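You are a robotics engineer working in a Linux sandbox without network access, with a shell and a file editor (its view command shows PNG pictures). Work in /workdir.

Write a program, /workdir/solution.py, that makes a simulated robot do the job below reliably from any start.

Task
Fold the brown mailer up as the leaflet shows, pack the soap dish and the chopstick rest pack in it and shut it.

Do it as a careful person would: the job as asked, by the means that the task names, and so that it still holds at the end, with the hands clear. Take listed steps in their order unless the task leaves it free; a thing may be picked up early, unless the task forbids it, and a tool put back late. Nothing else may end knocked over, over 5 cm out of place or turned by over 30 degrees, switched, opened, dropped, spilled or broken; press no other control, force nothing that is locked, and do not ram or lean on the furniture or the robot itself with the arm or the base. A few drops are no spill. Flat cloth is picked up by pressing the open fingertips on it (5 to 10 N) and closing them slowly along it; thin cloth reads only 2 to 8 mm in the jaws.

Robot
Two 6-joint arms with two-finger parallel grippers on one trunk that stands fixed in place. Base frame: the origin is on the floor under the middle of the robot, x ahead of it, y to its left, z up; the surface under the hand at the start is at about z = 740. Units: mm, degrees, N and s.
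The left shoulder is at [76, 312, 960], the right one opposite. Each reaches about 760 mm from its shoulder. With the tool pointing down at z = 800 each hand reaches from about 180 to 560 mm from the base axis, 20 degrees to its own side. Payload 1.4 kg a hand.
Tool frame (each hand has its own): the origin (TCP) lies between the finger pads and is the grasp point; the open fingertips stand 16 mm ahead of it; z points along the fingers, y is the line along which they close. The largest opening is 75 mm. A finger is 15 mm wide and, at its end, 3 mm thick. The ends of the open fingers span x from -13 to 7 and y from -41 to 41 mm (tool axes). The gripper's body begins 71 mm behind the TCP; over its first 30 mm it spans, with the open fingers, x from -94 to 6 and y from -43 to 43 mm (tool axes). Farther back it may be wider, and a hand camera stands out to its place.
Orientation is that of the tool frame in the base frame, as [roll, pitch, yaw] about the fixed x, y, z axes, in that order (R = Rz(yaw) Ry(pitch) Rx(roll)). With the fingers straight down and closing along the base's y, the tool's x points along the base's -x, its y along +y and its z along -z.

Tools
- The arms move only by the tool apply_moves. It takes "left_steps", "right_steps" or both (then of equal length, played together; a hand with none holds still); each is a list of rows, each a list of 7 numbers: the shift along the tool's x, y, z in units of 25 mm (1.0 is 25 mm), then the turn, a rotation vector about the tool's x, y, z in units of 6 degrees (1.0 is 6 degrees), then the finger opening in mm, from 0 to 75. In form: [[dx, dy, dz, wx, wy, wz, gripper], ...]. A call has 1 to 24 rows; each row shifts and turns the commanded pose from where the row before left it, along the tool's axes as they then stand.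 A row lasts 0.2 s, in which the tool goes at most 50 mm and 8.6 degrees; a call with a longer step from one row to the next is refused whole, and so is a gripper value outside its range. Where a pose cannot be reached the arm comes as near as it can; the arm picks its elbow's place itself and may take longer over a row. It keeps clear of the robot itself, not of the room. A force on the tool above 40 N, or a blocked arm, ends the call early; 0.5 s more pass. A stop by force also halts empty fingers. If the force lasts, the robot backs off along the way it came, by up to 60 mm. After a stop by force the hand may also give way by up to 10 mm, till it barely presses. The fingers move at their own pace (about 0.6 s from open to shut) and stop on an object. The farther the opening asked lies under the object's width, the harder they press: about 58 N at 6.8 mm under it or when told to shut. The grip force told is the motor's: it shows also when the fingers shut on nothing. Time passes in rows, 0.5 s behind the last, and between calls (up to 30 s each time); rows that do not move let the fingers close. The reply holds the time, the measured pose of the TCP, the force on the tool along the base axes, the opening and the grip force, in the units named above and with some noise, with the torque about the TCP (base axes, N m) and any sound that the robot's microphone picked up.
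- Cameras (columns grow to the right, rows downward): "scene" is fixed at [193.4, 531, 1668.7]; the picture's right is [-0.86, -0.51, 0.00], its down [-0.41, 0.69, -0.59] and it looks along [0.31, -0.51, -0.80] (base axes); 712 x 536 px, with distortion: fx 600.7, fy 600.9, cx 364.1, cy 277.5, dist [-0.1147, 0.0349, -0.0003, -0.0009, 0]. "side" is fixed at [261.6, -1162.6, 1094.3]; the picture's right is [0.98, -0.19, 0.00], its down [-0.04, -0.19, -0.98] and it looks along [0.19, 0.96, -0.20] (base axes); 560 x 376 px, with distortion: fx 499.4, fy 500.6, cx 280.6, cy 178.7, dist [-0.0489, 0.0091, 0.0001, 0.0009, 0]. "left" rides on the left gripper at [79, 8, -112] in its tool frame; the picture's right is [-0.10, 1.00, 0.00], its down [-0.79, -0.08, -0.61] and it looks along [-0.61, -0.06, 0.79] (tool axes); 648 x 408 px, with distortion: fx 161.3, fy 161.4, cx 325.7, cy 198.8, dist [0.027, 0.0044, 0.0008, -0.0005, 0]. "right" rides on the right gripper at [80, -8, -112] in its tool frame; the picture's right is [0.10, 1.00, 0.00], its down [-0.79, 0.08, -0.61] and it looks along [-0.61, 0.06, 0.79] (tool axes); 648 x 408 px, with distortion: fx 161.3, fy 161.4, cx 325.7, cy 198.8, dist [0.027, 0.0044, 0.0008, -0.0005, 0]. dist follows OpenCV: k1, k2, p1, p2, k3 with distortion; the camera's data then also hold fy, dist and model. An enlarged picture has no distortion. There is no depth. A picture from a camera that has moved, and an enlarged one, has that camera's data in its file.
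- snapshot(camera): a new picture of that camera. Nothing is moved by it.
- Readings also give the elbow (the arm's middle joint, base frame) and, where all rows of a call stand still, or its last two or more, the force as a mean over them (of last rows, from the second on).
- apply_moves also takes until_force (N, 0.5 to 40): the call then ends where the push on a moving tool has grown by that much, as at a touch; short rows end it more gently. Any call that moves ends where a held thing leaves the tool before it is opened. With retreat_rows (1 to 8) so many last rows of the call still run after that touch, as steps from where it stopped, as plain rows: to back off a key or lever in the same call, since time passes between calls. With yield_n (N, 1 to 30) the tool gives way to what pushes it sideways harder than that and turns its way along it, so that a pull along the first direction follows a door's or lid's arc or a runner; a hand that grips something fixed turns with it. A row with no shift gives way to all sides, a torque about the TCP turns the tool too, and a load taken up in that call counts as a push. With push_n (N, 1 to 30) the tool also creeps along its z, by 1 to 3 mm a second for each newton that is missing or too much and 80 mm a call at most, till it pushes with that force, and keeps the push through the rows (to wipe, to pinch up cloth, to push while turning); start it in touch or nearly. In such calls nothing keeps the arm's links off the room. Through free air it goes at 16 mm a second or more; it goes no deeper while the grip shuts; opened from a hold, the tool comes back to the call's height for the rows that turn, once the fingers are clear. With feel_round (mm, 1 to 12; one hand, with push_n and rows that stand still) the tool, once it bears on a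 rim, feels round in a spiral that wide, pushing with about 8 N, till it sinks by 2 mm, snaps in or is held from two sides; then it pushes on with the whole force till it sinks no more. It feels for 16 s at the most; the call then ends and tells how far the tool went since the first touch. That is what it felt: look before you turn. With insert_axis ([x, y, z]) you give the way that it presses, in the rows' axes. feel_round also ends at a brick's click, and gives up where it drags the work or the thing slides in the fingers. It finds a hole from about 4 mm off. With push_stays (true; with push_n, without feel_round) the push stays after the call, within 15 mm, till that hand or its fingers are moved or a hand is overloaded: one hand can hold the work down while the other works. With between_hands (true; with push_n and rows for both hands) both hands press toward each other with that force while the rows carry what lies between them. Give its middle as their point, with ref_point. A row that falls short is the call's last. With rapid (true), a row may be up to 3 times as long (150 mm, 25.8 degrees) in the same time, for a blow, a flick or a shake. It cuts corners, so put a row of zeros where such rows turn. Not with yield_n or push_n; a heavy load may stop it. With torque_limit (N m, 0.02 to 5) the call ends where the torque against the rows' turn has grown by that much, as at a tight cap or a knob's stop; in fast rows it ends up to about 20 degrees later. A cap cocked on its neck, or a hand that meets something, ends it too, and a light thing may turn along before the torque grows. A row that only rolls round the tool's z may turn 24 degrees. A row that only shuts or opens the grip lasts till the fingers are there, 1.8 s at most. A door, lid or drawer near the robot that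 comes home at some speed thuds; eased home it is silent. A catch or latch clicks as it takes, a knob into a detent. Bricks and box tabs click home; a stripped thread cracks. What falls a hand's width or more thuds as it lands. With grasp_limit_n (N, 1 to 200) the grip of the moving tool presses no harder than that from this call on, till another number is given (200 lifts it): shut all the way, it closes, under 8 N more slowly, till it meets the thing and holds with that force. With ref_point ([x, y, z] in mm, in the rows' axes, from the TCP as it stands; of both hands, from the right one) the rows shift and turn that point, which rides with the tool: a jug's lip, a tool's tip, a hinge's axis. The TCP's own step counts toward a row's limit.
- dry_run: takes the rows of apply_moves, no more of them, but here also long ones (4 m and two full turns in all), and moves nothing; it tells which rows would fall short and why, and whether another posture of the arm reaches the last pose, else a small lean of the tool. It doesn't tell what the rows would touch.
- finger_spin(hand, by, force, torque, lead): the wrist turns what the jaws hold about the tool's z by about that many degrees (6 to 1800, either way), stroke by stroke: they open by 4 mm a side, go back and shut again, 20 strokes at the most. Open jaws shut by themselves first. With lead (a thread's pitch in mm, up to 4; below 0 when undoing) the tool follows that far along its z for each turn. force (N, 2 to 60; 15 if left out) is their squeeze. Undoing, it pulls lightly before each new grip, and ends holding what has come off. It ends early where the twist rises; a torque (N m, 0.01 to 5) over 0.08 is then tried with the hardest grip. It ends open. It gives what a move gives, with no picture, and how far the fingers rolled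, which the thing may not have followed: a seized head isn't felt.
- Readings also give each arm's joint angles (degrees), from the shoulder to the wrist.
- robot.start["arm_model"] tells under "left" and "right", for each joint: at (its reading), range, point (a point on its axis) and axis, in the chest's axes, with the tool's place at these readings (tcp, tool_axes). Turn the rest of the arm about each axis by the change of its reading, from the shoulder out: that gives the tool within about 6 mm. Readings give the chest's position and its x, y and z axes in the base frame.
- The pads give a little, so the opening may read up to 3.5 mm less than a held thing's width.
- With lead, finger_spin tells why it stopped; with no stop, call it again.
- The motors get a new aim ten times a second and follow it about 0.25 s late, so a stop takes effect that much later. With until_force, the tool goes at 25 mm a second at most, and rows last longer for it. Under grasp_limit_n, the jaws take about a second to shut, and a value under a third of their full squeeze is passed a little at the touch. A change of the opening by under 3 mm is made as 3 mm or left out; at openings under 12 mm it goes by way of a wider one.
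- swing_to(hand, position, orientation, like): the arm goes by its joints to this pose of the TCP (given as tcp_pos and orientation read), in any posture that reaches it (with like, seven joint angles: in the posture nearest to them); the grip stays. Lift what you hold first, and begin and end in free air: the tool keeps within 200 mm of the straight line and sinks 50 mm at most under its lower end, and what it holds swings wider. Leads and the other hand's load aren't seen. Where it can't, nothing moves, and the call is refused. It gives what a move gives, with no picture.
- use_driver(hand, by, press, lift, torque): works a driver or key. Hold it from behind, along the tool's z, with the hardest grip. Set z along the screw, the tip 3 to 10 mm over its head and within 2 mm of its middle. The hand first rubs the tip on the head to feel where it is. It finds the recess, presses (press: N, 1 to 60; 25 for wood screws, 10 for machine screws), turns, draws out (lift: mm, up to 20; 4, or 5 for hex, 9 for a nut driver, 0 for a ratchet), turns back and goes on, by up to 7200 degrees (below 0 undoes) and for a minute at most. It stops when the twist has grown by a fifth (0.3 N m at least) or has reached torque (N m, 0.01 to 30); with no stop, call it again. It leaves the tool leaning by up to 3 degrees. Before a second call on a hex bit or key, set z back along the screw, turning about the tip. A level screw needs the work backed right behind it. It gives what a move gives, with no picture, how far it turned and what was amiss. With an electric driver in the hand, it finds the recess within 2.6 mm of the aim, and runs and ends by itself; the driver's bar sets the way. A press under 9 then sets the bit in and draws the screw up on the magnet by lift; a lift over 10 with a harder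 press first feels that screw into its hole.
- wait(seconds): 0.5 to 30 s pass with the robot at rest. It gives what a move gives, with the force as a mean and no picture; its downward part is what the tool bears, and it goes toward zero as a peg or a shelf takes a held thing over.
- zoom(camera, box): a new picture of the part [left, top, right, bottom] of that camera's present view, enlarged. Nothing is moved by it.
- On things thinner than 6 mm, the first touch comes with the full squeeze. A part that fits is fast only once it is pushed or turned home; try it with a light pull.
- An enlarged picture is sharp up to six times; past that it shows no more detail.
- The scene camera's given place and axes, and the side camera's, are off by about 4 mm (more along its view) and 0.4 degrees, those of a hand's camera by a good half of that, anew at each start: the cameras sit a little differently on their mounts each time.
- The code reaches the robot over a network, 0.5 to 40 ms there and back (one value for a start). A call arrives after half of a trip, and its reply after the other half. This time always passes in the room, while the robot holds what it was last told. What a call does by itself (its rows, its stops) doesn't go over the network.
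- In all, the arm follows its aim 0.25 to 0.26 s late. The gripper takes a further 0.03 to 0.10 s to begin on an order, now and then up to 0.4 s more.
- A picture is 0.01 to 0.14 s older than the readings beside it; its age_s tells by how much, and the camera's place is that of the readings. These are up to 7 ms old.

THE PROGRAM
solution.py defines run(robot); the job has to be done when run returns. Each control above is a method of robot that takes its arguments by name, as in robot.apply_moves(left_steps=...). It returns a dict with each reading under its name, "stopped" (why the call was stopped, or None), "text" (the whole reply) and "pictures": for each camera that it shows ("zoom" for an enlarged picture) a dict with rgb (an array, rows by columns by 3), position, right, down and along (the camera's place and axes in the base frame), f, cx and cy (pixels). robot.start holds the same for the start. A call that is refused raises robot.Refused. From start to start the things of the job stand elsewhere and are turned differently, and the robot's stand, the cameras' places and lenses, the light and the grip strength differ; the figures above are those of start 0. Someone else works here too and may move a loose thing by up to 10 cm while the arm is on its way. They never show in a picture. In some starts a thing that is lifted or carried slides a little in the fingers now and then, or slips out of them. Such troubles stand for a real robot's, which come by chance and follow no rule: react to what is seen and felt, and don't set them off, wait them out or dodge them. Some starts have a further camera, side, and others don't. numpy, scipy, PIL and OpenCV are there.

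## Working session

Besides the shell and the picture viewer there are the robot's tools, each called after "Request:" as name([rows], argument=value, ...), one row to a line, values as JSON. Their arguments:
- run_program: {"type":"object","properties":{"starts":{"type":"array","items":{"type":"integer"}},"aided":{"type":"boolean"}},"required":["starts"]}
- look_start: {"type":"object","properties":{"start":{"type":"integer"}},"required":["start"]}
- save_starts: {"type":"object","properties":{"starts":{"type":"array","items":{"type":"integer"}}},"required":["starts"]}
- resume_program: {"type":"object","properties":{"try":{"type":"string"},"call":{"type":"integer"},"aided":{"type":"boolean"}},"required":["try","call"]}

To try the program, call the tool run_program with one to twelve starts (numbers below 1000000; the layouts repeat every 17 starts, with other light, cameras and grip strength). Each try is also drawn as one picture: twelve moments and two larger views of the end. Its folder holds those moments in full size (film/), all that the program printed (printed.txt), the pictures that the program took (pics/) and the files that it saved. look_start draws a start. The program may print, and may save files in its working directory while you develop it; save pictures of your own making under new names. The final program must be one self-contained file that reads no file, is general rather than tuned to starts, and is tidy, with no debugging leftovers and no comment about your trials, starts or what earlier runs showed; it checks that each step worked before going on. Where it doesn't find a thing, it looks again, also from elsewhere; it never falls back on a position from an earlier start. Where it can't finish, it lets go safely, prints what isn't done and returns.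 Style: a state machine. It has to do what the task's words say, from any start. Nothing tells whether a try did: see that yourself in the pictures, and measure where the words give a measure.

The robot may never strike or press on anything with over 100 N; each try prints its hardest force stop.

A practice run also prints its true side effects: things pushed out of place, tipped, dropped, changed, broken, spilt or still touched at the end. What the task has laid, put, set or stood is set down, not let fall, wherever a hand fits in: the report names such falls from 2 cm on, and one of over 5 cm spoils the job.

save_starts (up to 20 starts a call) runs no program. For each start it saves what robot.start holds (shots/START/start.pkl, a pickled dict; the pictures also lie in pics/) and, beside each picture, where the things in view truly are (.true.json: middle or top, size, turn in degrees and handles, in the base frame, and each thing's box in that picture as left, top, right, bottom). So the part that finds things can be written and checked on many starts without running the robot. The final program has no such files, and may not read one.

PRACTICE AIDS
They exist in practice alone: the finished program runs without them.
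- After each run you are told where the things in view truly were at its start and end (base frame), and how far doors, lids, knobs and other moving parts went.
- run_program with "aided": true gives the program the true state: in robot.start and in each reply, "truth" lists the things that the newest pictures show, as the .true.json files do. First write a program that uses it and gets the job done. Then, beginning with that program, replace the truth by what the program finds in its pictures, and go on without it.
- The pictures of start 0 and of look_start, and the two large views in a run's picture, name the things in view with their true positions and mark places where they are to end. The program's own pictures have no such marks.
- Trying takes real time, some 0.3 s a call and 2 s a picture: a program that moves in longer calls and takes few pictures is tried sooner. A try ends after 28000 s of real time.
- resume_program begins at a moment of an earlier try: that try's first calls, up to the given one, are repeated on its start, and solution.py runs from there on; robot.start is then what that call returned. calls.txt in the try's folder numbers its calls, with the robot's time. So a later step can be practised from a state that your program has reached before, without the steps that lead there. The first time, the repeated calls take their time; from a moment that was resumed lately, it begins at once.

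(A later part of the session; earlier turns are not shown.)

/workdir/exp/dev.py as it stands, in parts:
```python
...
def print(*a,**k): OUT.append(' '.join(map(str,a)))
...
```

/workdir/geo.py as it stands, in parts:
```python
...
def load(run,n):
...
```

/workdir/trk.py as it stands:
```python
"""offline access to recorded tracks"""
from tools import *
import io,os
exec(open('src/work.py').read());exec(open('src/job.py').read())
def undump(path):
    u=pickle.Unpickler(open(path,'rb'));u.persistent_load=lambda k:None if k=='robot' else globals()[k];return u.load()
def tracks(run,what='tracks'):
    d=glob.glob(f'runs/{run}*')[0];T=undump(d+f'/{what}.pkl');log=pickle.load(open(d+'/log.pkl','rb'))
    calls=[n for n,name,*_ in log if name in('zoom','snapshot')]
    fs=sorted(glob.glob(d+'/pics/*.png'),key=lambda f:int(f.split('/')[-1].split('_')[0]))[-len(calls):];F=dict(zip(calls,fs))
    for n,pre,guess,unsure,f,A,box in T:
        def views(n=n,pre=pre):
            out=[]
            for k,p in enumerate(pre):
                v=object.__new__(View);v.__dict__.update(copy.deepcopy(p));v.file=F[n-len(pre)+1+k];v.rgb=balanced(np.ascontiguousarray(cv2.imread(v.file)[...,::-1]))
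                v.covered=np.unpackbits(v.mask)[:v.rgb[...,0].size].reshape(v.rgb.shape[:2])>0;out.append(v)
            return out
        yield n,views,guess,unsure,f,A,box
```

```bash
cd /workdir && cat src/fit.py src/find.py
```

```text
NAMES = list(PANELS)
RASTER_ORIGIN = vec(-240, -130)
FLAT = [15, 15, 0.01, 0.01, 0.01, 5]    # how far the pose of a mailer that lies on the table may be off


def make_raster():
    """The flat blank at 2 px a millimetre; each pixel holds its panel's number plus one."""
    raster = np.zeros((860, 960), np.uint8)
    shapes = [(PANELS[name][3], i + 1) for i, name in enumerate(NAMES)] + [(slot, 0) for slot in SLOTS]
    for outline, value in shapes:
        cv2.fillPoly(raster, [np.round((np.array(outline) - RASTER_ORIGIN) * 2).astype(np.int32)], value)
    return raster


RASTER = make_raster()


def panel_at(uv):
    """Number of the panel at these places of the flat blank, or -1."""
    ij = np.round((np.nan_to_num(uv).clip(-999, 999) - RASTER_ORIGIN) * 2).astype(int)
    return RASTER[ij[..., 1].clip(0, RASTER.shape[0] - 1), ij[..., 0].clip(0, RASTER.shape[1] - 1)].astype(int) - 1


def make_rim():
    """Points along all outlines: panel, place, outward normal, and the panel beyond a crease (-1 at a cut)."""
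    rows = []
    for i, name in enumerate(NAMES):
        for outline in [PANELS[name][3]] + (SLOTS if name == "floor" else []):
            corners = np.array(outline, float)
            for a, b in zip(corners, np.roll(corners, -1, 0)):
                count = int(np.linalg.norm(b - a) / 4 + 0.3)
                for s in (np.arange(count) + 0.5) / max(count, 1):
                    p, n = a + s * (b - a), unit([b[1] - a[1], a[0] - b[0]])
                    if panel_at(p + 1.2 * n) == i:
                        n = -n
                    rows.append([i, *p, *n, panel_at(p + 1.2 * n)])
    rows = np.array(rows)
    return rows[:, 0].astype(int), rows[:, 1:3], rows[:, 3:5], rows[:, 5].astype(int)


RIM_PANEL, RIM_AT, RIM_OUT, RIM_BEYOND = make_rim()


def carried_by(crease):
    """Which panels move when this crease is folded."""
    def moves(name):
        return name is not None and (name == crease or moves(PANELS[name][0]))
    return np.array([moves(name) for name in NAMES])


CARRIED = {name: carried_by(name) for name in NAMES}


def hidden(points, own, frames, eye):
    """Which of the points lie behind another panel, seen from the eye."""
    out = np.zeros(len(points), bool)
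    for i, T in enumerate(frames):
        back = inv(T)
        p, e = apply(back, points) - Z * CARD / 2, apply(back, eye) - Z * CARD / 2
        across = (p[:, 2] * e[2] < 0) & (own != i) & (np.abs(p[:, 2]) > 0.5)
        s = p[across, 2:] / (p[across, 2:] - e[2])
        out[across] |= panel_at((p[across] + s * (e - p[across]))[:, :2]) == i
    return out


def hand_hulls(grip):
    """Convex parts of a gripper in its tool frame."""
    def slab(x0, x1, y0, y1, z):
        return [(x, y, z) for x in (x0, x1) for y in (y0, y1)]

    parts = []
    for s in (1, -1):
        y = s * grip / 2
        levels = [slab(-6, 5, y, y + 3 * s, 16), slab(-13, 7, y, y + 7 * s, 0),
                  slab(-46, 7, y, y + 21 * s, -42), slab(-94, 7, y, y + 27 * s, -62), slab(-94, 7, y, y + 27 * s, -72)]
        parts += [a + b for a, b in zip(levels, levels[1:])]
    parts.append(slab(-94, 7, -45, 45, -70) + slab(-94, 7, -45, 45, -96))
    ring = [(-44 + 33 * math.cos(a), 33 * math.sin(a)) for a in np.radians(np.arange(0, 360, 45))]
    parts.append([(x, y, z) for x, y in ring for z in (-96, -215)])
    return [np.array(part, float) for part in parts]


def sample(image, px):
    px = np.asarray(px, np.float32)
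    return cv2.remap(image, px[..., 0], px[..., 1], cv2.INTER_LINEAR, borderMode=cv2.BORDER_REPLICATE)


def beyond(hull, z):
    """The part of a convex body that lies past this value of z."""
    near, far = hull[hull[:, 2] < z], hull[hull[:, 2] >= z]
    return np.vstack([far, *(a + (b - a) * (z - a[2]) / (b[2] - a[2]) for a in near for b in far)])


def silhouette(view, hulls, margin):
    """The pixels that these convex bodies take up in the view."""
    mask = np.zeros(view.rgb.shape[:2], np.uint8)
    for hull in hulls:
        local = beyond(apply(inv(view.pose), hull), 12)
        if len(local):
            n = local[:, :2] / local[:, 2:]
            scale = np.maximum(1, np.linalg.norm(n, axis=1, keepdims=True) / np.linalg.norm(view.c / view.f))
            px = view.distort(n / scale) * scale * view.f + view.c
            cv2.fillConvexPoly(mask, cv2.convexHull(np.round(px).astype(np.int32)), 1)
    return cv2.dilate(mask, np.ones((2 * margin + 1,) * 2, np.uint8)) > 0


def cover(view, hulls, margin):
    view.covered |= silhouette(view, hulls, margin)


def in_sight(view, points, border=4):
    """Pixels of the points, and which of them lie in the picture and clear of the robot."""
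    local = apply(inv(view.pose), points)
    px = view.pixels(local)
    ok = (local[:, 2] > 15) & np.all((px > border) & (px < view.size - 1 - border), 1)
    ok &= np.all(np.abs(local[:, :2] * view.f / np.maximum(local[:, 2:], 1) + view.c - px) < 200, 1)
    ij = px[ok].round().astype(int)
    ok[ok] = ~view.covered[ij[:, 1], ij[:, 0]]
    return px, ok


class Mailer:
    """Where the mailer lies and how far each crease is folded."""

    def __init__(self, pose, angles=None):
        self.pose = pose.copy()
        self.angles = {name: 0.0 for name in CREASES}
        self.angles.update(angles or {})

    def copy(self, **angles):
        """The mailer with other angles; a wall's top strip bends along with its inner wall."""
        tops = {"top" + name[-1]: angle for name, angle in angles.items() if name.startswith("inner")}
        return Mailer(self.pose, {**self.angles, **tops, **angles})

    def frames(self):
        frames = panel_frames(self.angles)
        return np.array([self.pose @ frames[name] for name in NAMES])

    def point(self, name, u, v):
        """Where a point of a panel's outer face now lies."""
        return apply(self.frames()[NAMES.index(name)], (u, v, 0))

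    def hulls(self):
        return [apply(T, [(u, v, z) for u, v in PANELS[name][3] for z in (0, CARD)])
                for name, T in zip(NAMES, self.frames())]

    def knee(self, tag):
        """How far a side's inner wall is folded from its outer wall."""
        return self.angles["top" + tag] + self.angles["inner" + tag]

    @property
    def yaw(self):
        return yaw_of(self.pose)


def facing_points(frames, panels, uv, eye):
    """Points on the faces that the panels turn to the eye, and how squarely the eye sees them."""
    T = frames[panels]
    side = np.einsum("ni,ni->n", T[:, :3, 2], eye - T[:, :3, 3]) - CARD / 2
    local = np.column_stack([uv, np.where(side > 0, CARD, 0.0)])
    points = np.einsum("nij,nj->ni", T[:, :3, :3], local) + T[:, :3, 3]
    return points, np.abs(side) / np.linalg.norm(points - eye, axis=1)


GRID = np.stack(np.meshgrid(np.arange(-222.0, 225, 6), np.arange(-114.0, 283, 6)), -1).reshape(-1, 2)
GRID = GRID[np.all([panel_at(GRID + d) >= 0 for d in ((0, 0), (3, 0), (-3, 0), (0, 3), (0, -3))], 0)]
GRID_PANEL = panel_at(GRID)


def learn_card(view, mailer):
    """Take the card's colour from where the mailer should be, and rate each pixel by it."""
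    smooth = cv2.GaussianBlur(view.rgb.astype(np.float32), (0, 0), 0.7)
    tint, light = chroma(smooth), smooth.mean(2)
    px, ok = in_sight(view, facing_points(mailer.frames(), GRID_PANEL, GRID, view.pose[:3, 3])[0])
    ij = px[ok].round().astype(int)
    tints, lights = tint[ij[:, 1], ij[:, 0]], light[ij[:, 1], ij[:, 0]]
    brown = (tints[:, 0] > 0.04) & (tints[:, 1] > 0.17) & (lights > 35)
    centre, level = vec(0.19, 0.3), 135.0
    if brown.sum() > 20:
        centre, level = np.median(tints[brown], 0), np.percentile(lights[brown], 75)
    d = tint - centre
    d = np.where(d > 0, d / 2, d)
    view.card = (np.exp(-(np.sum(d * d, -1) / 0.13 ** 2) ** 2) * np.clip(light / level * 8 - 1.2, 0, 1)).astype(np.float32)
    view.tone = (np.sqrt(smooth / level)).astype(np.float32)


def rim_in_view(view, frames, panels):
    """The panels' outline points that the view should show: numbers, places, pixels, normals and weights."""
    eye = view.pose[:3, 3]
    points, square = facing_points(frames, RIM_PANEL, RIM_AT, eye)
    px, ok = in_sight(view, points)
    folded = np.einsum("ni,ni->n", frames[RIM_PANEL, :3, 2], frames[RIM_BEYOND, :3, 2]) < 0.7
    outside = np.einsum("ni,ni->n", frames[RIM_PANEL, :3, 2], eye - points) < 0
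    ok &= panels[RIM_PANEL] & (square > 0.06) & ((RIM_BEYOND < 0) | (folded & outside))
    ok[ok] = ~hidden(points[ok], RIM_PANEL[ok], frames, eye)
    index = np.flatnonzero(ok)
    points, px, R, out = points[ok], px[ok], frames[RIM_PANEL[ok], :3, :2], RIM_OUT[ok]
    along = view.project(points + np.einsum("nij,nj->ni", R, out[:, ::-1] * (1, -1))) - px
    outward = view.project(points + np.einsum("nij,nj->ni", R, out)) - px
    length = np.linalg.norm(along, axis=1) + 1e-9
    normal = along[:, ::-1] * (1, -1) / length[:, None]
    normal *= np.sign(np.sum(normal * outward, 1))[:, None]
    return index, points, px, normal, np.minimum(1.0, length)


def edge_strength(view, px, normal, reach):
    """How much each place along the normals looks like the end of a card face."""
    steps = np.arange(-reach - 3, reach + 3.01, 0.5)
    line = px[:, None] + steps[None, :, None] * normal[:, None]
    along = normal[:, None, ::-1] * (1, -1)
    tone = sum(sample(view.tone, line + s * along) for s in (-1.2, 0, 1.2)) / 3
    card = sample(view.card, line)
    free = sample((~view.covered).astype(np.float32), line)
    jump = np.linalg.norm(tone[:, 8:-4] - tone[:, 4:-8], axis=2)
    return steps[6:-6], jump, np.maximum(card[:, :-12], card[:, 2:-10]) * free[:, 12:] * free[:, :-12]


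def match_edges(view, px, normal, reach):
    """Distance along each normal to the likeliest edge, and the trust in it."""
    steps, jump, inside = edge_strength(view, px, normal, reach)
    peak = (jump >= np.roll(jump, 1, 1)) & (jump > np.roll(jump, -1, 1))
    peak[:, [0, -1]] = False
    score = peak * inside * np.clip((jump - 0.025) / 0.08, 0, 1)
    best = np.argmax(score * np.exp(-0.5 * (steps / (0.7 * reach)) ** 2), 1).clip(1, len(steps) - 2)
    rows = np.arange(len(px))
    a, b, c = jump[rows, best - 1], jump[rows, best], jump[rows, best + 1]
    shift = np.clip(0.5 * (a - c) / np.minimum(a - 2 * b + c, -1e-6), -1, 1)
    return steps[best] + 0.5 * shift, score[rows, best]


def twist(centre, x):
    """A small motion: a shift, and a turn in degrees about the centre."""
    R = from_rotvec(x[3:])
    return frame(R, centre - R @ centre + x[:3])


def fit_mailer(views, guess, slack, loose, reaches=(14, 14, 10, 10, 7, 5, 4, 3, 3), panels=CARRIED["floor"]):
    """Fit the mailer's pose, its loose creases and the cameras' poses to the edges in the views.

    slack holds how far the pose may be off (mm and degrees), loose the same for each crease, and
    view.doubt the covariance of each camera's pose. Returns the mailer; the views are corrected in place.
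    """
    creases = list(loose)
    first = 6 + len(creases)
    n = first + 6 * len(views)
    prior = np.zeros((n, n))
    prior[:first, :first] = np.diag(1 / np.r_[slack, [loose[c] for c in creases]] ** 2)
    for k, view in enumerate(views):
        prior[first + 6 * k:first + 6 * k + 6, first + 6 * k:first + 6 * k + 6] = np.linalg.inv(view.doubt)
    x = np.zeros(n)
    for k, view in enumerate(views):
        x[first + 6 * k:first + 6 * k + 6] = view.offset
    mailer = guess.copy()
    for reach in reaches:
        frames = mailer.frames()
        H, g = prior.copy(), -prior @ x
        found, sought = np.zeros(len(NAMES)), np.zeros(len(NAMES))
        for k, view in enumerate(views):
            index, points, px, normal, share = rim_in_view(view, frames, panels)
            if len(index) == 0:
                continue
            gap, trust = match_edges(view, px, normal, reach)
            slope = np.stack([np.sum((view.project(points + 0.1 * d) - px) * normal, 1) * 10 for d in (X, Y, Z)], 1)
            J = np.zeros((len(index), n))
            J[:, :3], J[:, 3:6] = slope, np.radians(np.cross(points - mailer.pose[:3, 3], slope))
            for j, name in enumerate(creases):
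                T = frames[NAMES.index(name)]
                arm = points - apply(T, vec(*PANELS[name][1], CARD / 2))
                swing = np.radians(np.cross(T[:3, :3] @ PANELS[name][2], arm))
                J[:, 6 + j] = np.sum(swing * slope, 1) * CARRIED[name][RIM_PANEL[index]]
            c = first + 6 * k
            J[:, c:c + 3], J[:, c + 3:c + 6] = -slope, -np.radians(np.cross(points - view.pivot, slope))
            noise = 0.7 + 0.3 * reach
            weight = share * trust / (1 + (gap / (0.25 * reach)) ** 2) / noise ** 2
            weight *= np.where(RIM_BEYOND[index] < 0, 1.0, 0.3)
            H += J.T @ (J * weight[:, None])
            g += J.T @ (weight * gap)
            good = share * (trust > 0.3) * (np.abs(gap) < 1.5)
            found += np.bincount(RIM_PANEL[index], good, len(NAMES))
            sought += np.bincount(RIM_PANEL[index], share, len(NAMES))
        x += np.linalg.solve(H, g)
        mailer = Mailer(twist(guess.pose[:3, 3], x[:6]) @ guess.pose, guess.angles)
        for j, name in enumerate(creases):
            mailer.angles[name] += x[6 + j]
        for k, view in enumerate(views):
            view.offset = x[first + 6 * k:first + 6 * k + 6].copy()
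            view.pose = twist(view.pivot, view.offset) @ view.given
    mailer.offsets = {view.name: view.offset for view in views}
    mailer.found, mailer.sought = dict(zip(NAMES, found)), dict(zip(NAMES, sought))
    mailer.quality, mailer.support = found.sum() / max(sought.sum(), 1.0), found.sum() - 0.5 * sought.sum()
    return mailer


def edge_support(view, mailer, panels):
    """How well the edges in the view bear out the outlines of these panels."""
    index, _, px, normal, share = rim_in_view(view, mailer.frames(), panels)
    if len(index) == 0:
        return 0.0
    gap, trust = match_edges(view, px, normal, 5)
    return float(np.sum(share * (trust * np.exp(-0.5 * (gap / 2.5) ** 2) - 0.3)))


def filling(view, mailer):
    """By how many square centimetres card outweighs table within the mailer's silhouette."""
    inside = silhouette(view, mailer.hulls(), 0) & ~view.covered
    scale = np.linalg.norm((mailer.pose - view.pose)[:3, 3]) / view.f[0] / 10
    return np.sum(view.card[inside] - is_table(view.rgb[inside])) * scale ** 2


def track(views, guess, unsure, fast):
    """Fit the mailer near a guess; unsure tells for some creases by how many degrees the guess may be off."""
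    def known(pending):
        return ~np.any([CARRIED[name] for name in pending] + [~CARRIED["floor"]], 0)

    pending = [name for name in CREASES if name in unsure and name not in fast]
    for view in views:
        learn_card(view, guess)
    mailer = fit_mailer(views, guess, FLAT, {}, (24, 18, 14, 10, 7, 5, 3), known(pending))
    while pending:
        name = pending.pop(0)
        panels = CARRIED[name] & known(pending)
        changes = np.arange(-2.5 * unsure[name], 2.51 * unsure[name], 1.5 if name.startswith(("inner", "back")) else 2.5)
        options = [mailer.copy(**{name: guess.angles[name] + change}) for change in changes]
        scores = [sum(edge_support(view, option, panels) for view in views) for option in options]
        mailer = options[int(np.argmax(scores - (changes / unsure[name]) ** 2))]
    loose = {name: 4.0 if name in unsure else 1.5 for name in FOLDS if name not in fast}
    mailer = fit_mailer(views, mailer, [5, 5, 0.3, 0.2, 0.2, 2], loose, (7, 5, 4, 3, 3))
    mailer.support += sum(filling(view, mailer) for view in views if view.name not in HANDS)
    return mailer


def mend(views, mailer, fast):
    """Seek widely for the panels whose outlines the views do not bear out, and keep what fits clearly better."""
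    for doubt in (8, 40):
        lost = [name for name in FOLDS if name not in fast and mailer.found[name] < 0.45 * mailer.sought[name] - 3]
        if lost:
            other = track(views, mailer, dict.fromkeys(lost, doubt), fast)
            if other.support > mailer.support + 12 and sum(other.found.values()) > sum(mailer.found.values()) + 12:
                mailer = other
    return mailer


CELL = 4.0
MAP = np.stack(np.meshgrid(np.arange(-60, 1000, CELL), np.arange(-760, 760, CELL), indexing="ij"), -1)


def from_above(view, z):
    """The view laid on the level z, cell by cell of the map, and where it shows that level."""
    points = np.column_stack([MAP.reshape(-1, 2), np.full(MAP[..., 0].size, z)])
    px, ok = in_sight(view, points, 1)
    smooth = cv2.GaussianBlur(view.rgb.astype(np.float32), (0, 0), 0.8)
    return sample(smooth, px.reshape(MAP.shape)), ok.reshape(MAP.shape[:2])


def is_table(rgb):
    tint = chroma(rgb)
    return (tint[..., 0] < -0.07) & (tint[..., 1] > 0) & (rgb.mean(-1) > 20)


def card_or_table(rgb):
    tint = chroma(rgb)
    return 1.0 * ((tint[..., 0] > 0.06) & (tint[..., 1] > 0.2) & (tint.sum(-1) > 0.36) & (rgb.mean(-1) > 35)) - is_table(rgb)


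def blueness(rgb):
    return -(chroma(rgb)[..., 1] + 0.06) / 0.2


def paleness(rgb):
    return 2.5 * np.log(rgb[..., 2] / GREEN[2] + 0.06) - 8 * np.linalg.norm(chroma(rgb) - (0.06, 0.13), axis=-1) + 0.7


# For each item: its size, how its colour is rated (from -1 to 1), and the height from which it shows that colour.
ITEMS = {"soap dish": (vec(94, 54, 18), blueness, 5), "chopstick rest pack": (vec(85, 48, 17), paleness, 17)}
BLOCK = np.array([(a, b, c) for a in (-0.5, 0.5) for b in (-0.5, 0.5) for c in (0, 1)])


def best_place(votes, inside, size, yaws, allowed):
    """The pose on the table at which a shape covers the most votes and its surroundings the fewest."""
    cells = np.stack(np.meshgrid(*[np.arange(-size, size + 1, CELL)] * 2, indexing="ij"), -1)
    best = (-np.inf, None)
    for yaw in yaws:
        shape = inside(cells @ rot(Z, yaw)[:2, :2]).astype(np.float32)
        width = 2 * round(math.sqrt(shape.sum()) / 16 + 2) + 1
        pattern = 2 * shape - cv2.dilate(shape, cv2.getStructuringElement(cv2.MORPH_ELLIPSE, (width, width)))
        score = cv2.filter2D(votes, -1, pattern / np.abs(pattern).sum(), borderType=cv2.BORDER_CONSTANT)
        score[~allowed] = -np.inf
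        at = np.unravel_index(np.argmax(score), score.shape)
        if score[at] > best[0]:
            best = (score[at], frame(rot(Z, yaw), (*MAP[at], TABLE)))
    return best


def vote(views, z, rating):
    """For each cell of the map, from 1 where the views show the thing to -1 where they show the table."""
    votes, count = np.zeros((2, *MAP.shape[:2]), np.float32)
    for view in views:
        rgb, seen = from_above(view, z)
        seen &= np.linalg.norm(MAP - view.pose[:2, 3], axis=-1) < 2.2 * (view.pose[2, 3] - z)
        votes += seen * np.clip(rating(rgb), -1, 1)
        count += seen
    return votes / np.maximum(count, 1)


def find_blank(views):
    """The flat blank's rough pose."""
    allowed = (MAP[..., 0] > 180) & (MAP[..., 0] < 700)
    votes = vote(views, TABLE + CARD, card_or_table)
    return Mailer(best_place(votes, lambda uv: panel_at(uv) >= 0, 320, range(-180, 180, 3), allowed)[1])


def relocate(view, mailer):
    """The rough pose of a partly folded mailer that has been moved, from its silhouette."""
    votes, before = vote([view], TABLE, card_or_table), from_above(view, TABLE)[1]
    cover(view, mailer.hulls(), 0)
    shadow = (before & ~from_above(view, TABLE)[1]).astype(np.float32)
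    centre = mailer.pose[:2, 3]
    allowed = np.linalg.norm(MAP - centre, axis=-1) < 200
    place = best_place(votes, lambda d: sample(shadow, ((d + centre - MAP[0, 0]) / CELL)[..., ::-1]) > 0.5,
                       400, range(-60, 61, 3), allowed)[1]
    return Mailer(place @ frame(rot(Z, mailer.yaw)), mailer.angles)


def find_margins(view, mailer):
    """Where the table begins, and where the free part of it ends at the leaflet (both along x)."""
    cover(view, mailer.hulls(), 4)
    rgb, seen = from_above(view, TABLE)
    x, y = MAP[..., 0], MAP[..., 1]
    table = ndimage.binary_opening(is_table(rgb) & seen, np.ones((3, 3))) & (np.abs(y) < 560) & (x > 160)
    edge = np.percentile(np.where(table, x, 999).min(0)[table.any(0)], 15)
    upright = ndimage.binary_opening(~is_table(rgb) & seen, np.ones((23, 23)))
    return edge, np.where(upright & (np.abs(y) < 330) & (x > edge + 300), x, 900).min()


def outline_support(view, corners):
    """Along a body's outline in the view, in pixels: how far it ends the thing that is sought, how far it is in sight, and its length."""
    hull = cv2.convexHull(view.project(corners).astype(np.float32))[:, 0]
    sides = np.roll(hull, -1, 0) - hull
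    lengths = np.linalg.norm(sides, axis=1, keepdims=True) + 1e-6
    px = hull + np.linspace(0.15, 0.85, 12)[:, None, None] * sides
    out = (1.5 + lengths.sum() / 200) * sides[:, ::-1] * (1, -1) / lengths
    free = sample(view.free, px + out) * np.all((px + out > 0) & (px + out < view.size), -1) * lengths[:, 0] / 12
    inside, outside = sample(view.thing, px - out), sample(view.thing, px + out)
    return np.sum(np.tanh(inside - outside) * np.clip(inside + 1, 0, 1) * free), free.sum(), lengths.sum()


def find_item(views, name, mailer, edge, far):
    """The pose of an item that lies on the table or on a flat part of the mailer, or None."""
    def placed(x):
        return rough @ frame(rot(Z, x[2]), (x[0], x[1], 0))

    def support(x):
        return np.array([outline_support(view, apply(placed(x), corners)) for view in seeing] + [(0, 0, 0)]).T

    size, rating, lowest = ITEMS[name]
    corners = np.maximum(BLOCK * size, (-99, -99, lowest))
    hulls = mailer.hulls()
    flat = [i for i, hull in enumerate(hulls) if hull[:, 2].max() < TABLE + 10]
    for view in views:
        cover(view, [beyond(hull, TABLE + size[2] + 4) for hull in hulls], 1)
        view.thing = cv2.GaussianBlur(rating(cv2.GaussianBlur(view.rgb, (0, 0), 0.6)).astype(np.float32).clip(-2, 2), (0, 0), 0.9)
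        view.free = (~view.covered).astype(np.float32)
    votes = ndimage.grey_closing(vote(views, TABLE + (lowest + size[2]) / 2, rating), 4)
    ahead, aside = MAP[..., 0], np.abs(MAP[..., 1])
    allowed = (ahead > edge) & (ahead < np.where(aside < 330, far - 25, 760)) & (aside < 640)
    allowed &= ndimage.uniform_filter(vote(views, TABLE, lambda rgb: 2 * np.abs(card_or_table(rgb)) - 1), 40) > -0.35
    found = [(0.75, None)]
    for _ in range(3):
        score, rough = best_place(votes, lambda uv: np.all(np.abs(uv) < size[:2] / 2 + 2, -1), 72, range(0, 180, 6), allowed)
        if score < 0.2:
            break
        rough[2, 3] += CARD * (panel_at((inv(mailer.pose) @ rough)[:2, 3]) in flat)
        seeing = [view for view in views if in_sight(view, apply(rough, corners))[1].sum() >= 3]
        simplex = np.vstack([np.zeros(3), 3 * np.eye(3)])
        best = optimize.minimize(lambda x: -support(x)[0].sum(), simplex[0], method="Nelder-Mead",
                                 options={"initial_simplex": simplex, "xatol": 0.1, "fatol": 0.05}).x
        borne, shown, whole = support(best)
        found.append((np.max(borne / np.maximum(shown, 0.6 * whole).clip(50)), placed(best)))
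        FOUND.append(f'{score:.2f}/{found[-1][0]:.2f}'.replace('0.','.'))
        allowed &= np.linalg.norm(MAP - rough[:2, 3], axis=-1) > 60
    return max(found, key=lambda option: option[0])[1]
FOUND=[]
```

```bash
cd /workdir && cat exp/dev.py mk.py q o sub.py t22.py
```

```text
import time, pickle, os, traceback, builtins, base64, zlib
np.set_printoptions(suppress=True,precision=1,linewidth=200)
OUT=[]
def print(*a,**k): OUT.append(' '.join(map(str,a)))
class Counter:
    def __init__(s,robot,n=0): s._r=robot; s.n=n; s.start=robot.start; s.Refused=robot.Refused; s.truth={}; s.log=[]; s.t=0
    def __getattr__(s,name):
        f=getattr(s._r,name)
        def call(**kw):
            s.n+=1
            r=f(**kw)
            s.t=r.get('time',s.t)
            if name=='apply_moves': s.truth={}
            for t in r.get('truth') or []: s.truth[t['name']]=t
            s.log.append((s.n,name,kw,{k:v for k,v in r.items() if k!='pictures'}))
            for line in r['text'].split('\n'):
                if name=='apply_moves' and not line.startswith(('left_','right_','chest','time','stops so','left joints','right joints')): print('   !',s.n,line.replace('; the commanded pose is now the measured one','').replace(' (the readings are from after the stop)','')[:130])
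            return r
        return call
SHORT={'front wall':'front','back wall':'back','lid':'lid','tuck flap':'tuck'}
for a,b in (('right','R'),('left','L')):
    for c,d in (('front ear','front_ear'),('back ear','back_ear'),('outer wall','outer'),('wall top','top'),('inner wall','inner'),('lid wing','wing')): SHORT[a+' '+c]=d+b
def true_angles(robot): return {SHORT[k[13:]]:t['now'] for k,t in sorted(robot.truth.items()) if 'now' in t}
def nm(k): return k.replace('front_ear','fe').replace('back_ear','be')
LAST={}
def tr(robot):
    m=robot.truth.get('brown mailer');A=true_angles(robot)
    s=(f"box {m['centre'][0]:.0f},{m['centre'][1]:.0f},{m['yaw']:.0f}"+(f" tilt{m['tilt']} " if m['tilt'] else ' ') if m else '')+' '.join(f"{nm(k)}={a:.0f}" for k,a in A.items() if abs(a-LAST.get(k,0))>1.5)
    LAST.update({k:a for k,a in A.items() if abs(a-LAST.get(k,0))>1.5});return s
def s1(rig,a,tag=''):
    print(f'[{rig.robot.n}] {tag}',f"{a.hand[0]} e{a.tip[:3,3]-a.aim.pose[:3,3]} F{a.force.round()} w{a.width:.0f}",tr(rig.robot))
def peek(job,tag='',arms=(),p=None,size=90,cams=None):
    if 'DRY' in globals(): return
    p=job.mailer.pose[:3,3]+40*Z if p is None else p
    for c in cams or list(job.rig.fixed)[-1:]: job.rig.view(c,p+size*np.vstack([np.eye(3),-np.eye(3)])) if c not in HANDS else job.rig.view(c)
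    for a in arms: s1(job.rig,a,tag)
    if not arms: print(f'[{job.rig.robot.n}] {tag}',tr(job.rig.robot))
class Pk(pickle.Pickler):
    def persistent_id(s,o): return 'robot' if isinstance(o,Counter) else o.__name__ if isinstance(o,type) and globals().get(o.__name__) is o and o is not Rotation else None
def dump(o,path):
    with open(path,'wb') as f: Pk(f).dump(o)
def undump(data,robot=None):
    import io
    u=pickle.Unpickler(io.BytesIO(data));u.persistent_load=lambda k:robot if k=='robot' else globals()[k];return u.load()
def checkpoint(job,state=None):
    if 'DRY' in globals(): return
    for v in job.rig.fixed.values(): v.rgb=v.covered=None
    dump((job,state,LAST),f'cp{job.rig.robot.n}.pkl');print(f'=={state} {job.rig.robot.n}')
def restore(robot):
    job,state,last=undump(zlib.decompress(base64.b64decode(STATE)),robot);LAST.update(last);robot.n=STATE_N;job.__dict__.setdefault("fast",{});[a.__dict__.setdefault("obstacles",facing_points(job.mailer.frames(),GRID_PANEL,GRID,Z*2000)[0]) for a in job.arms];return job,state
_look,_track=Worker.look,track
QS=[]
def track(views,guess,unsure,fast):
    for v in views: v.mask=np.packbits(v.covered)
    pre=[{k:(x.copy() if hasattr(x,'copy') else x) for k,x in v.__dict__.items() if k not in('rgb','covered')} for v in views]
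    f=_track(views,guess,unsure,fast);r=ROBOT[0];QS.append(f'{f.quality:.2f}'[1:])
    TRACKS.append((r.n,pre,guess,unsure,f,true_angles(r),r.truth.get('brown mailer')))
    return f
BAD=['']
def look(s,*o,**unsure):
    QS.clear();out=_look(s,*o,**unsure);f=s.mailer;r=ROBOT[0];A=true_angles(r);m=r.truth.get('brown mailer')
    bad=[f'{nm(k)}:{f.angles[k]:.0f}/{a:.0f}' for k,a in A.items() if not k.startswith(('top','inner')) and abs(f.angles[k]-a)>4]
    bad+=[f'knee{t}:{x:.0f}/{y:.0f}' for t in 'RL' if 'top'+t in A and 'inner'+t in A for x,y in [(f.knee(t),A['top'+t]+A['inner'+t])] if abs(x-y)>6]
    if m and (np.linalg.norm(f.pose[:2,3]-m['centre'][:2])>8 or abs(wrap(f.yaw-m['yaw']))>2): bad.append(f'pose{f.pose[:2,3]}{f.yaw:.0f}')
    t=tr(r) if A else f'{f.pose[:2,3].round()} {f.yaw:.0f} '+' '.join(f'{nm(k)}={f.angles[k]:.0f}' for k in unsure)
    key=[b.split(':')[0][:4] for b in bad]
    if unsure or (bad and key!=BAD[0]) or f.quality<.6 or '=' in t: print(f'[{r.n}] q{"".join(QS)}',t,'BAD '+' '.join(bad) if bad else '')
    BAD[0]=key
    return out
Worker.look=look
ROBOT=[];TRACKS=[]
def play(job,state,until=None):
    last=None;visits=collections.Counter()
    for _ in range(STEPS):
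        if state!=last: checkpoint(job,state)
        if state in (None,until) or visits[state]>=(4 if state=='recover' else 12): break
        visits[state]+=1
        try: last,state=state,getattr(job,state)()
        except (Trouble,job.rig.robot.Refused) as e:
            print('TROUBLE',job.rig.robot.n,str(e)[:70],*[f'{f.name}:{f.lineno}' for f in traceback.extract_tb(e.__traceback__)][1:3]);last,state=state,'recover'
    else: checkpoint(job,state)
def run(robot):
    robot=Counter(robot);ROBOT.append(robot);t=time.time()
    try: main(robot)
    except Exception as e: print('EXC',repr(e)[:150],[(f.name,f.lineno) for f in traceback.extract_tb(e.__traceback__)][2:])
    pickle.dump(robot.log,open('log.pkl','wb'));dump(TRACKS,'tracks.pkl');dump(FINDS,'finds.pkl')
    open('out.txt','w').write('\n'.join(OUT)+'\n'); builtins.print('real',round(time.time()-t),OUT[-1][:100])
_send=Rig.send
def send(s,rows,squeeze):
    n=min([TRACE[f.name] for f in traceback.extract_stack() if f.name in TRACE]+[99])
    if n==99 or any(f.name in('approach','settle','park') for f in traceback.extract_stack()): return _send(s,rows,squeeze)
    for i in range(0,max(map(len,rows.values())),n):
        k=_send(s,{h:r[i:i+n] for h,r in rows.items()},squeeze)
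        for c in s.fixed: s.robot.zoom(camera=c,box=[100,60,500,360] if c=='side' else [150,100,560,420])
        t=tr(s.robot);a=s.arms[list(rows)[-1]]
        if '=' in t or 'tilt' in t: print(f' {s.robot.n}',f"e{(a.tip[:3,3]-s.trace_aims[a.hand][min(i+n,len(s.trace_aims[a.hand]))-1].pose[:3,3]).round().astype(int)}{a.force.round() if np.linalg.norm(a.force)>9 else ''}w{a.width:.0f}".replace('.',''),t.split(' ',2)[-1])
        if k: return i+k
_row=Arm.row;ROWAIMS={}
def row(s,aim): ROWAIMS.setdefault(s.hand,[]).append(aim);return _row(s,aim)
def send2(s,rows,squeeze):
    s.trace_aims=dict(ROWAIMS);ROWAIMS.clear();return send(s,rows,squeeze)
Arm.row=row;Rig.send=send2
_find_item=find_item;FINDS=[]
def find_item(views,name,mailer,*edge):
    for v in views: v.mask=np.packbits(v.covered)
    pre=[{k:(x.copy() if hasattr(x,'copy') else x) for k,x in v.__dict__.items() if k not in('rgb','covered')} for v in views]
    FOUND.clear();P=_find_item(views,name,mailer,*edge);r=ROBOT[0];t=r.truth.get(name);FINDS.append((r.n,pre,mailer,(name,edge),P,t,None))
    e=None if P is None or not t else np.r_[P[:2,3]-t['centre'][:2],(yaw_of(P)-t['yaw']+90)%180-90].round()
    if P is None or (e is not None and np.abs(e).max()>20): print(f'[{r.n}]',name[:4],e,*FOUND)
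    return P
import sys,base64,glob,zlib
s=''.join(open(f'src/{n}.py').read() for n in ('base','model','fit','rig','find','work','job'))+open('exp/dev.py').read()+open(f'exp/{sys.argv[1]}.py').read()
if len(sys.argv)>2:
    f=glob.glob(f'runs/{sys.argv[2]}*/cp{sys.argv[3]}.pkl')[0]
    s+=f"\nSTATE={base64.b64encode(zlib.compress(open(f,'rb').read()))!r}\nSTATE_N={sys.argv[-1]}\n"
import os;s+=f"FROM,UNTIL={os.environ.get('FROM')!r},{os.environ.get('UNTIL')!r}\n"
s+=f"TRACE={ {k.split(':')[0]:int(k.split(':')[1]) for k in os.environ.get('TRACE','').split(',') if k} }\n"
s+=f"STEPS={os.environ.get('STEPS',90)}\n"
compile(s,'s','exec');open('solution.py','w').write(s)
#!/usr/bin/env python3
"""terse: q [run]"""
import sys,glob,re
ds=sorted(glob.glob('runs/*'));k=sys.argv[1] if len(sys.argv)>1 else ds[-1][5:8]
for d in sorted(glob.glob(f'runs/{k}*')):
    out=[];state='';cnt=0;shown=False;A={}
    for l in open(d+'/out.txt').read().split('\n'):
        l=re.sub(r' +',' ',l).replace('[ ','[').strip();A.update(re.findall(r'(\w+)=(-?\d+)',l))
        if l.startswith('=='):
            if cnt>4: out.append(f'({state} x{cnt})')
            state=l[2:];cnt=0;shown=False;continue
        cnt+=l.startswith('[')
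        big=[b for b,x,y in re.findall(r'(\w+:(-?\d+)/(-?\d+))',l) if abs(int(x)-int(y))>(9 if b[0]!='k' else 14)]
        if re.search(r'TROUBLE|EXC|None|! \d+ (?!heard: click)|tilt|\] (soap|chop)',l) or big:
            if big: l=l.split(' ')[0]+' '+' '.join(big)
            out.append((f'<{state}> ' if not shown else '')+l[:120]);shown=True
    if len(out)>14: out=out[:11]+['...']+out[-2:]
    print('##',d[5:],'END',state,*[f'{k}={A.get(k)}' for k in('lid','topR','topL')]);print(' | '.join(out))
#!/usr/bin/env python3
"""o run lo hi: out.txt between call numbers"""
import sys,glob,re
n=0
for l in open(glob.glob(f'runs/{sys.argv[1]}*')[0]+'/out.txt'):
    m=re.search(r'\d+',l.replace('==',' ').split(' ',2)[2] if l.startswith('==') else l);n=int(m[0]) if m else n
    if int(sys.argv[2])<=n<=int(sys.argv[3]): print(re.sub(' +',' ',l.strip().replace(' box ',' '))[:int(sys.argv[4]) if len(sys.argv)>4 else 130])
def sub(f,a,b):
    s=open(f).read();assert s.count(a)==1,(f,a,s.count(a));open(f,'w').write(s.replace(a,b))
def between(f,a,b,new):
    s=open(f).read();i=s.index(a);j=s.index(b,i+1) if b else len(s);open(f,'w').write(s[:i]+new+s[j:])
from trk import *
class Stop(Exception): pass
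job=Job(FakeRobot(0));job.park=lambda *a:None
base=dict(front=90,back=90,lid=-23,tuck=26,front_earR=-25,back_earR=-30,front_earL=-25,back_earL=-30)
def cases():
  for t,l in (('R',''),('L','R')):
    e={'inner'+t:16};yield 'lift'+t,'lift_side',l,{}
    yield 'be'+t,'fold_ears',l,e
    e={**e,'back_ear'+t:98};yield 'fe'+t,'fold_ears',l,e
    e={**e,'front_ear'+t:98};yield 'sqf'+t,'square_walls',l,{**e,'front':78};yield 'sqb'+t,'square_walls',l,{**e,'back':78}
    yield 'raise'+t,'raise_side',l,e
    e={**e,'outer'+t:40};yield 'knee'+t,'raise_side',l,e;yield 'roll'+t,'roll_side',l,{**e,'outer'+t:50,'top'+t:40};yield 'seat'+t,'seat_side',l,e
    break
  yield 'wR','fold_wings','RL',dict(lid=-30);yield 'wL','fold_wings','RL',dict(wingR=92,lid=-30);yield 'tuck','fold_tuck','RL',{};yield 'shut','shut_lid','RL',dict(lid=4,tuck=52)
def why(a,T):
    q,r=a.kin.solve(T@inv(TIP));m=np.minimum(q-a.kin.range[:,0],a.kin.range[:,1]-q)
    return 'slab' if a.room([T])<r-.01 else 'far' if r<m.min()-.01 else f'j{m.argmin()+1}={q[m.argmin()]:.0f}'
def ap(plan,h=0):
    P=plan();raise Stop(min((a.room([x.pose]),a.hand[0],f'{i}/{len(p)}'+why(a,x.pose)) for a,p in P.items() for i,x in enumerate(p)))
job.approach=ap;job.carry=lambda *a,**k:None
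for tag,st,l,A in cases():
    if sys.argv[1:] and tag not in sys.argv[1:]: continue
    o=[]
    for x in (400,415,430):
        w=[]
        for y,yaw in itertools.product((-12,12),(-95,-85)):
            job.locked=l;job.mailer=Mailer(frame(rot(Z,yaw),(x,y,TABLE)),{**base,**A})
            try: getattr(job,st)()
            except Stop as e: w.append(e.args[0])
        r=min(w);o.append(f'{r[0]:.0f}'+(f'({r[1]}{r[2]})' if r[0]<5 else ''))
    print(tag,*o,end=' | ')
```

```bash
cd /workdir && cp -r src src_069 && ./o 069_start14 755 900 150; echo; ./o 069_start8 700 900 150 | tail -12; echo;  ./o 069_start5 640 900 150 | tail -8; echo; ./o 069_start2 740 990 150 | tail -8
```

```text
[756] q.75 431,-7,-93 lid=-28
[761] q.80 420,-4,-90
==fold_wings 761
[778] q.76 422,-4,-91 lid=-25 wingR=96 tuck=29
[795] q.78 417,-6,-90 wingL=96 BAD wingL:101/96
==fold_tuck 795
[808] q.81 419,-8,-90 back=91 lid=4 tuck=52
==shut_lid 808
[813] q.75 419,-8,-90 BAD wingL:100/96
[824] q.42.63.34.77 429,-8,-85 back=89 lid=65 tuck=87 BAD wingL:100/96
[829] q.26.29.25.62.73 451,-3,-73 lid=68 tuck=92 BAD wingR:101/96
[834] q.46.48.42.65.69 470,7,-62 front=91 wingL=99 BAD wingR:101/96
[840] q.58.52.81 469,7,-62 wingL=96 lid=38 tuck=53 BAD wingR:101/96
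==fold_tuck 840
==shut_lid 840
[855] q.68.70.55 470,7,-61 lid=60 tuck=104
[860] q.75.68.57.74.75 472,7,-60 lid=61 tuck=118
[868] q.78.77.51.79.79 473,7,-60 lid=83 tuck=96 BAD tuck:88/96
==fold_tuck 868
==shut_lid 868
==press_lid 868
[873] q.79.80.44.80.80 473,7,-60 BAD tuck:89/96
==fold_tuck 879
==shut_lid 879
==press_lid 879
[884] q.79.81.44 473,7,-60
[889] q.75.75 473,7,-60 BAD wingL:116/96 tuck:88/96
==fold_tuck 890
==shut_lid 890
==press_lid 890
[895] q.76.80.45 473,7,-60 BAD wingL:115/96
[900] q.74.76 473,7,-60 BAD wingL:115/96 tuck:88/96


[694] q.72.70.59 453,-1,-89 beL=91 lid=61 tuck=104
[699] q.74.68.61 455,-2,-88 back=88 tuck=121
[707] q.78.65.61 458,-2,-87 back=91 lid=91 tuck=89 BAD tuck:84/89
==fold_tuck 707
==shut_lid 707
==press_lid 707
[712] q.78.71.59 458,-2,-87
==None 712

[947] q.68.66.56.71.69 414,-4,-91 lid=59 tuck=99
[952] q.71.65.59 420,-5,-88 back=88 tuck=115
[960] q.78.72.54 421,-6,-88 back=91 lid=91 tuck=88 BAD tuck:84/88
==fold_tuck 960
==shut_lid 960
==press_lid 960
[965] q.75.66.50 421,-6,-88
==None 965
```

```bash
cd /workdir && cat at.py lt.py exp/all.py; python3 t22.py
```

```text
#!/usr/bin/env python3
"""at.py run cols scale [x0,y0,x1,y1] n n n ... : pictures by my call numbers"""
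import sys,glob,pickle,cv2
from tools import sheet
a=sys.argv[1:];d=sorted(glob.glob('runs/*'))[-1] if a[0]=='last' else glob.glob(f'runs/{a[0]}*')[0]
calls=[n for n,name,*_ in pickle.load(open(d+'/log.pkl','rb')) if name in('zoom','snapshot')]
F=dict(zip(calls,sorted(glob.glob(d+'/pics/*.png'),key=lambda f:int(f.split('/')[-1].split('_')[0]))[-len(calls):]))
box=None;ims=[];L=[]
for x in a[3:]:
    if ',' in x: box=eval(x);continue
    i=cv2.imread(F[int(x)])[...,::-1];ims.append(i[box[1]:box[3],box[0]:box[2]] if box else i);L.append(x)
sheet(ims,int(a[1]),scale=float(a[2]),labels=L)
#!/usr/bin/env python3
"""tips in the mailer's frame: lt.py run lo hi"""
import sys
from trk import *
np.set_printoptions(precision=0)
d=glob.glob(f'runs/{sys.argv[1]}*')[0];job=undump(max(glob.glob(d+'/cp*.pkl'),key=lambda f:int(f.split('cp')[-1][:-4])))[0];T=undump(d+'/tracks.pkl')
for n,name,kw,r in pickle.load(open(d+'/log.pkl','rb')):
    if name=='apply_moves' and int(sys.argv[2])<=n<=int(sys.argv[3]):
        P=([job.mailer]+[t[4] for t in T if t[0]<n])[-1].pose;s=str(n)
        for a in job.arms:
            a.read(r)
            if a.hand+'_steps' in kw or np.linalg.norm(a.force)>8: s+=f" {a.hand[0]}{len(kw.get(a.hand+'_steps',[]))} {apply(inv(P),a.tip[:3,3])} F{a.force@P[:3,:3]} w{a.width:.0f} g{r[a.hand+'_grasp_force']:.0f}"
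        print(re.sub(' +',' ',s.replace('.','')).replace('[ ','['),*[l[:60] for l in r['text'].split('\n') if not l.startswith(('left','right','chest','time','stops so'))])
def main(robot):
    job,state=restore(robot) if 'STATE' in globals() else (Job(robot),'survey')
    play(job,FROM or state,UNTIL)
liftR 17 22 27 | beR 21 17 13 | feR -4(r1/38slab) 1(r1/38slab) 5 | sqfR -4(r0/10slab) 1(r0/10slab) 6 | sqbR 23 25 22 | raiseR 19 24 29 | kneeR 16 21 26 | rollR 21 25 30 | seatR 31 29 26 | wR 8 0(r0/30far) -8(r0/30far) | wL 8 1(l0/30far) -8(l0/30far) | tuck -0(r26/32j4=-88) 1(r26/32j4=-87) 2(r26/32j4=-86) | shut 13 10 6 | 
```

```bash
cd /workdir && ./lt.py 069_start14 808 868; python3 - <<'E'
import pickle
L=pickle.load(open('runs/069_start14/log.pkl','rb'))
print([(n,kw.get('camera')) for n,name,kw,r in L if 808<=n<=830 and name in('zoom','snapshot')])
E
```

```text
809 l13 [-105 -11 81] F[-1 -1 1] w0 g38 r13 [2 68 224] F[-2 1 1] w75 g0
814 l4 [-91 -2 68] F[0 -0 0] w0 g38 r4 [2 60 208] F[-2 4 2] w75 g0
815 l1 [-91 -2 68] F[-1 -0 -0] w0 g38 r1 [1 59 209] F[2 -2 -1] w75 g0
816 l1 [-92 -2 70] F[-0 -3 -0] w0 g38 r1 [1 59 209] F[0 0 -1] w75 g0
817 l1 [-93 -3 71] F[1 2 -1] w0 g38
818 l24 [-93 -9 61] F[-3 0 19] w0 g39 r24 [1 -19 121] F[5 -4 1] w72 g0
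819 l8 [-93 -9 61] F[-3 0 19] w0 g38 r8 [2 -32 83] F[-2 0 2] w72 g1
820 l0 [-91 -8 61] F[-1 -0 17] w0 g38 r14 [9 -19 101] F[-1 -3 2] w49 g2
825 l0 [-90 -7 61] F[-1 1 15] w0 g38 r10 [18 -8 94] F[-1 -1 2] w37 g1
830 l0 [-90 -9 61] F[-2 1 16] w0 g38 r12 [16 -11 96] F[2 -6 2] w38 g2
835 l0 [-91 -12 61] F[1 1 16] w0 g38 r15 [2 -62 245] F[-0 1 -0] w75 g0
836 l8 [-106 -14 87] F[2 0 -2] w0 g38
841 l12 [-108 -9 80] F[0 -0 -0] w0 g38 r12 [1 -7 181] F[1 -2 -0] w75 g0
846 l4 [-92 -2 67] F[-1 -0 1] w0 g38 r4 [1 -9 159] F[1 -1 0] w75 g0
847 l1 [-91 -3 68] F[-0 -1 -0] w0 g38 r1 [1 -8 161] F[-1 5 0] w75 g0
848 l1 [-92 -3 70] F[2 0 -1] w0 g38 r1 [1 -8 160] F[0 2 1] w75 g0
849 l1 [-91 -4 71] F[3 1 -2] w0 g38 r1 [1 -8 160] F[-0 -0 -1] w75 g0
850 l19 [-96 -9 60] F[-5 0 23] w0 g37 r19 [1 -37 82] F[-0 2 -0] w72 g1
851 l0 [-95 -9 60] F[-5 -1 21] w0 g38 r14 [4 -22 99] F[-1 1 2] w49 g2
856 l0 [-95 -8 60] F[-5 0 21] w0 g38 r8 [3 -18 96] F[-1 -5 2] w44 g2
861 l0 [-95 -8 60] F[-5 0 21] w0 g38 r24 [1 -40 76] F[-1 -4 2] w69 g0
862 l0 [-95 -8 60] F[-5 1 20] w0 g39 r6 [1 -38 72] F[-1 -0 7] w66 g0
863 l0 [-95 -8 60] F[-6 0 21] w0 g38 r14 [2 -93 198] F[-0 2 0] w75 g0
864 l8 [-107 -11 83] F[2 1 -1] w0 g38
[(808, 'right'), (810, 'scene'), (811, 'side'), (812, 'left'), (813, 'right'), (821, 'scene'), (822, 'side'), (823, 'left'), (824, 'right'), (826, 'scene'), (827, 'side'), (828, 'left'), (829, 'right')]
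```

```bash
cd /workdir && ./at.py 069_start14 3 0.9 811 822 827 810 821 826
```

```text
(no output)
```

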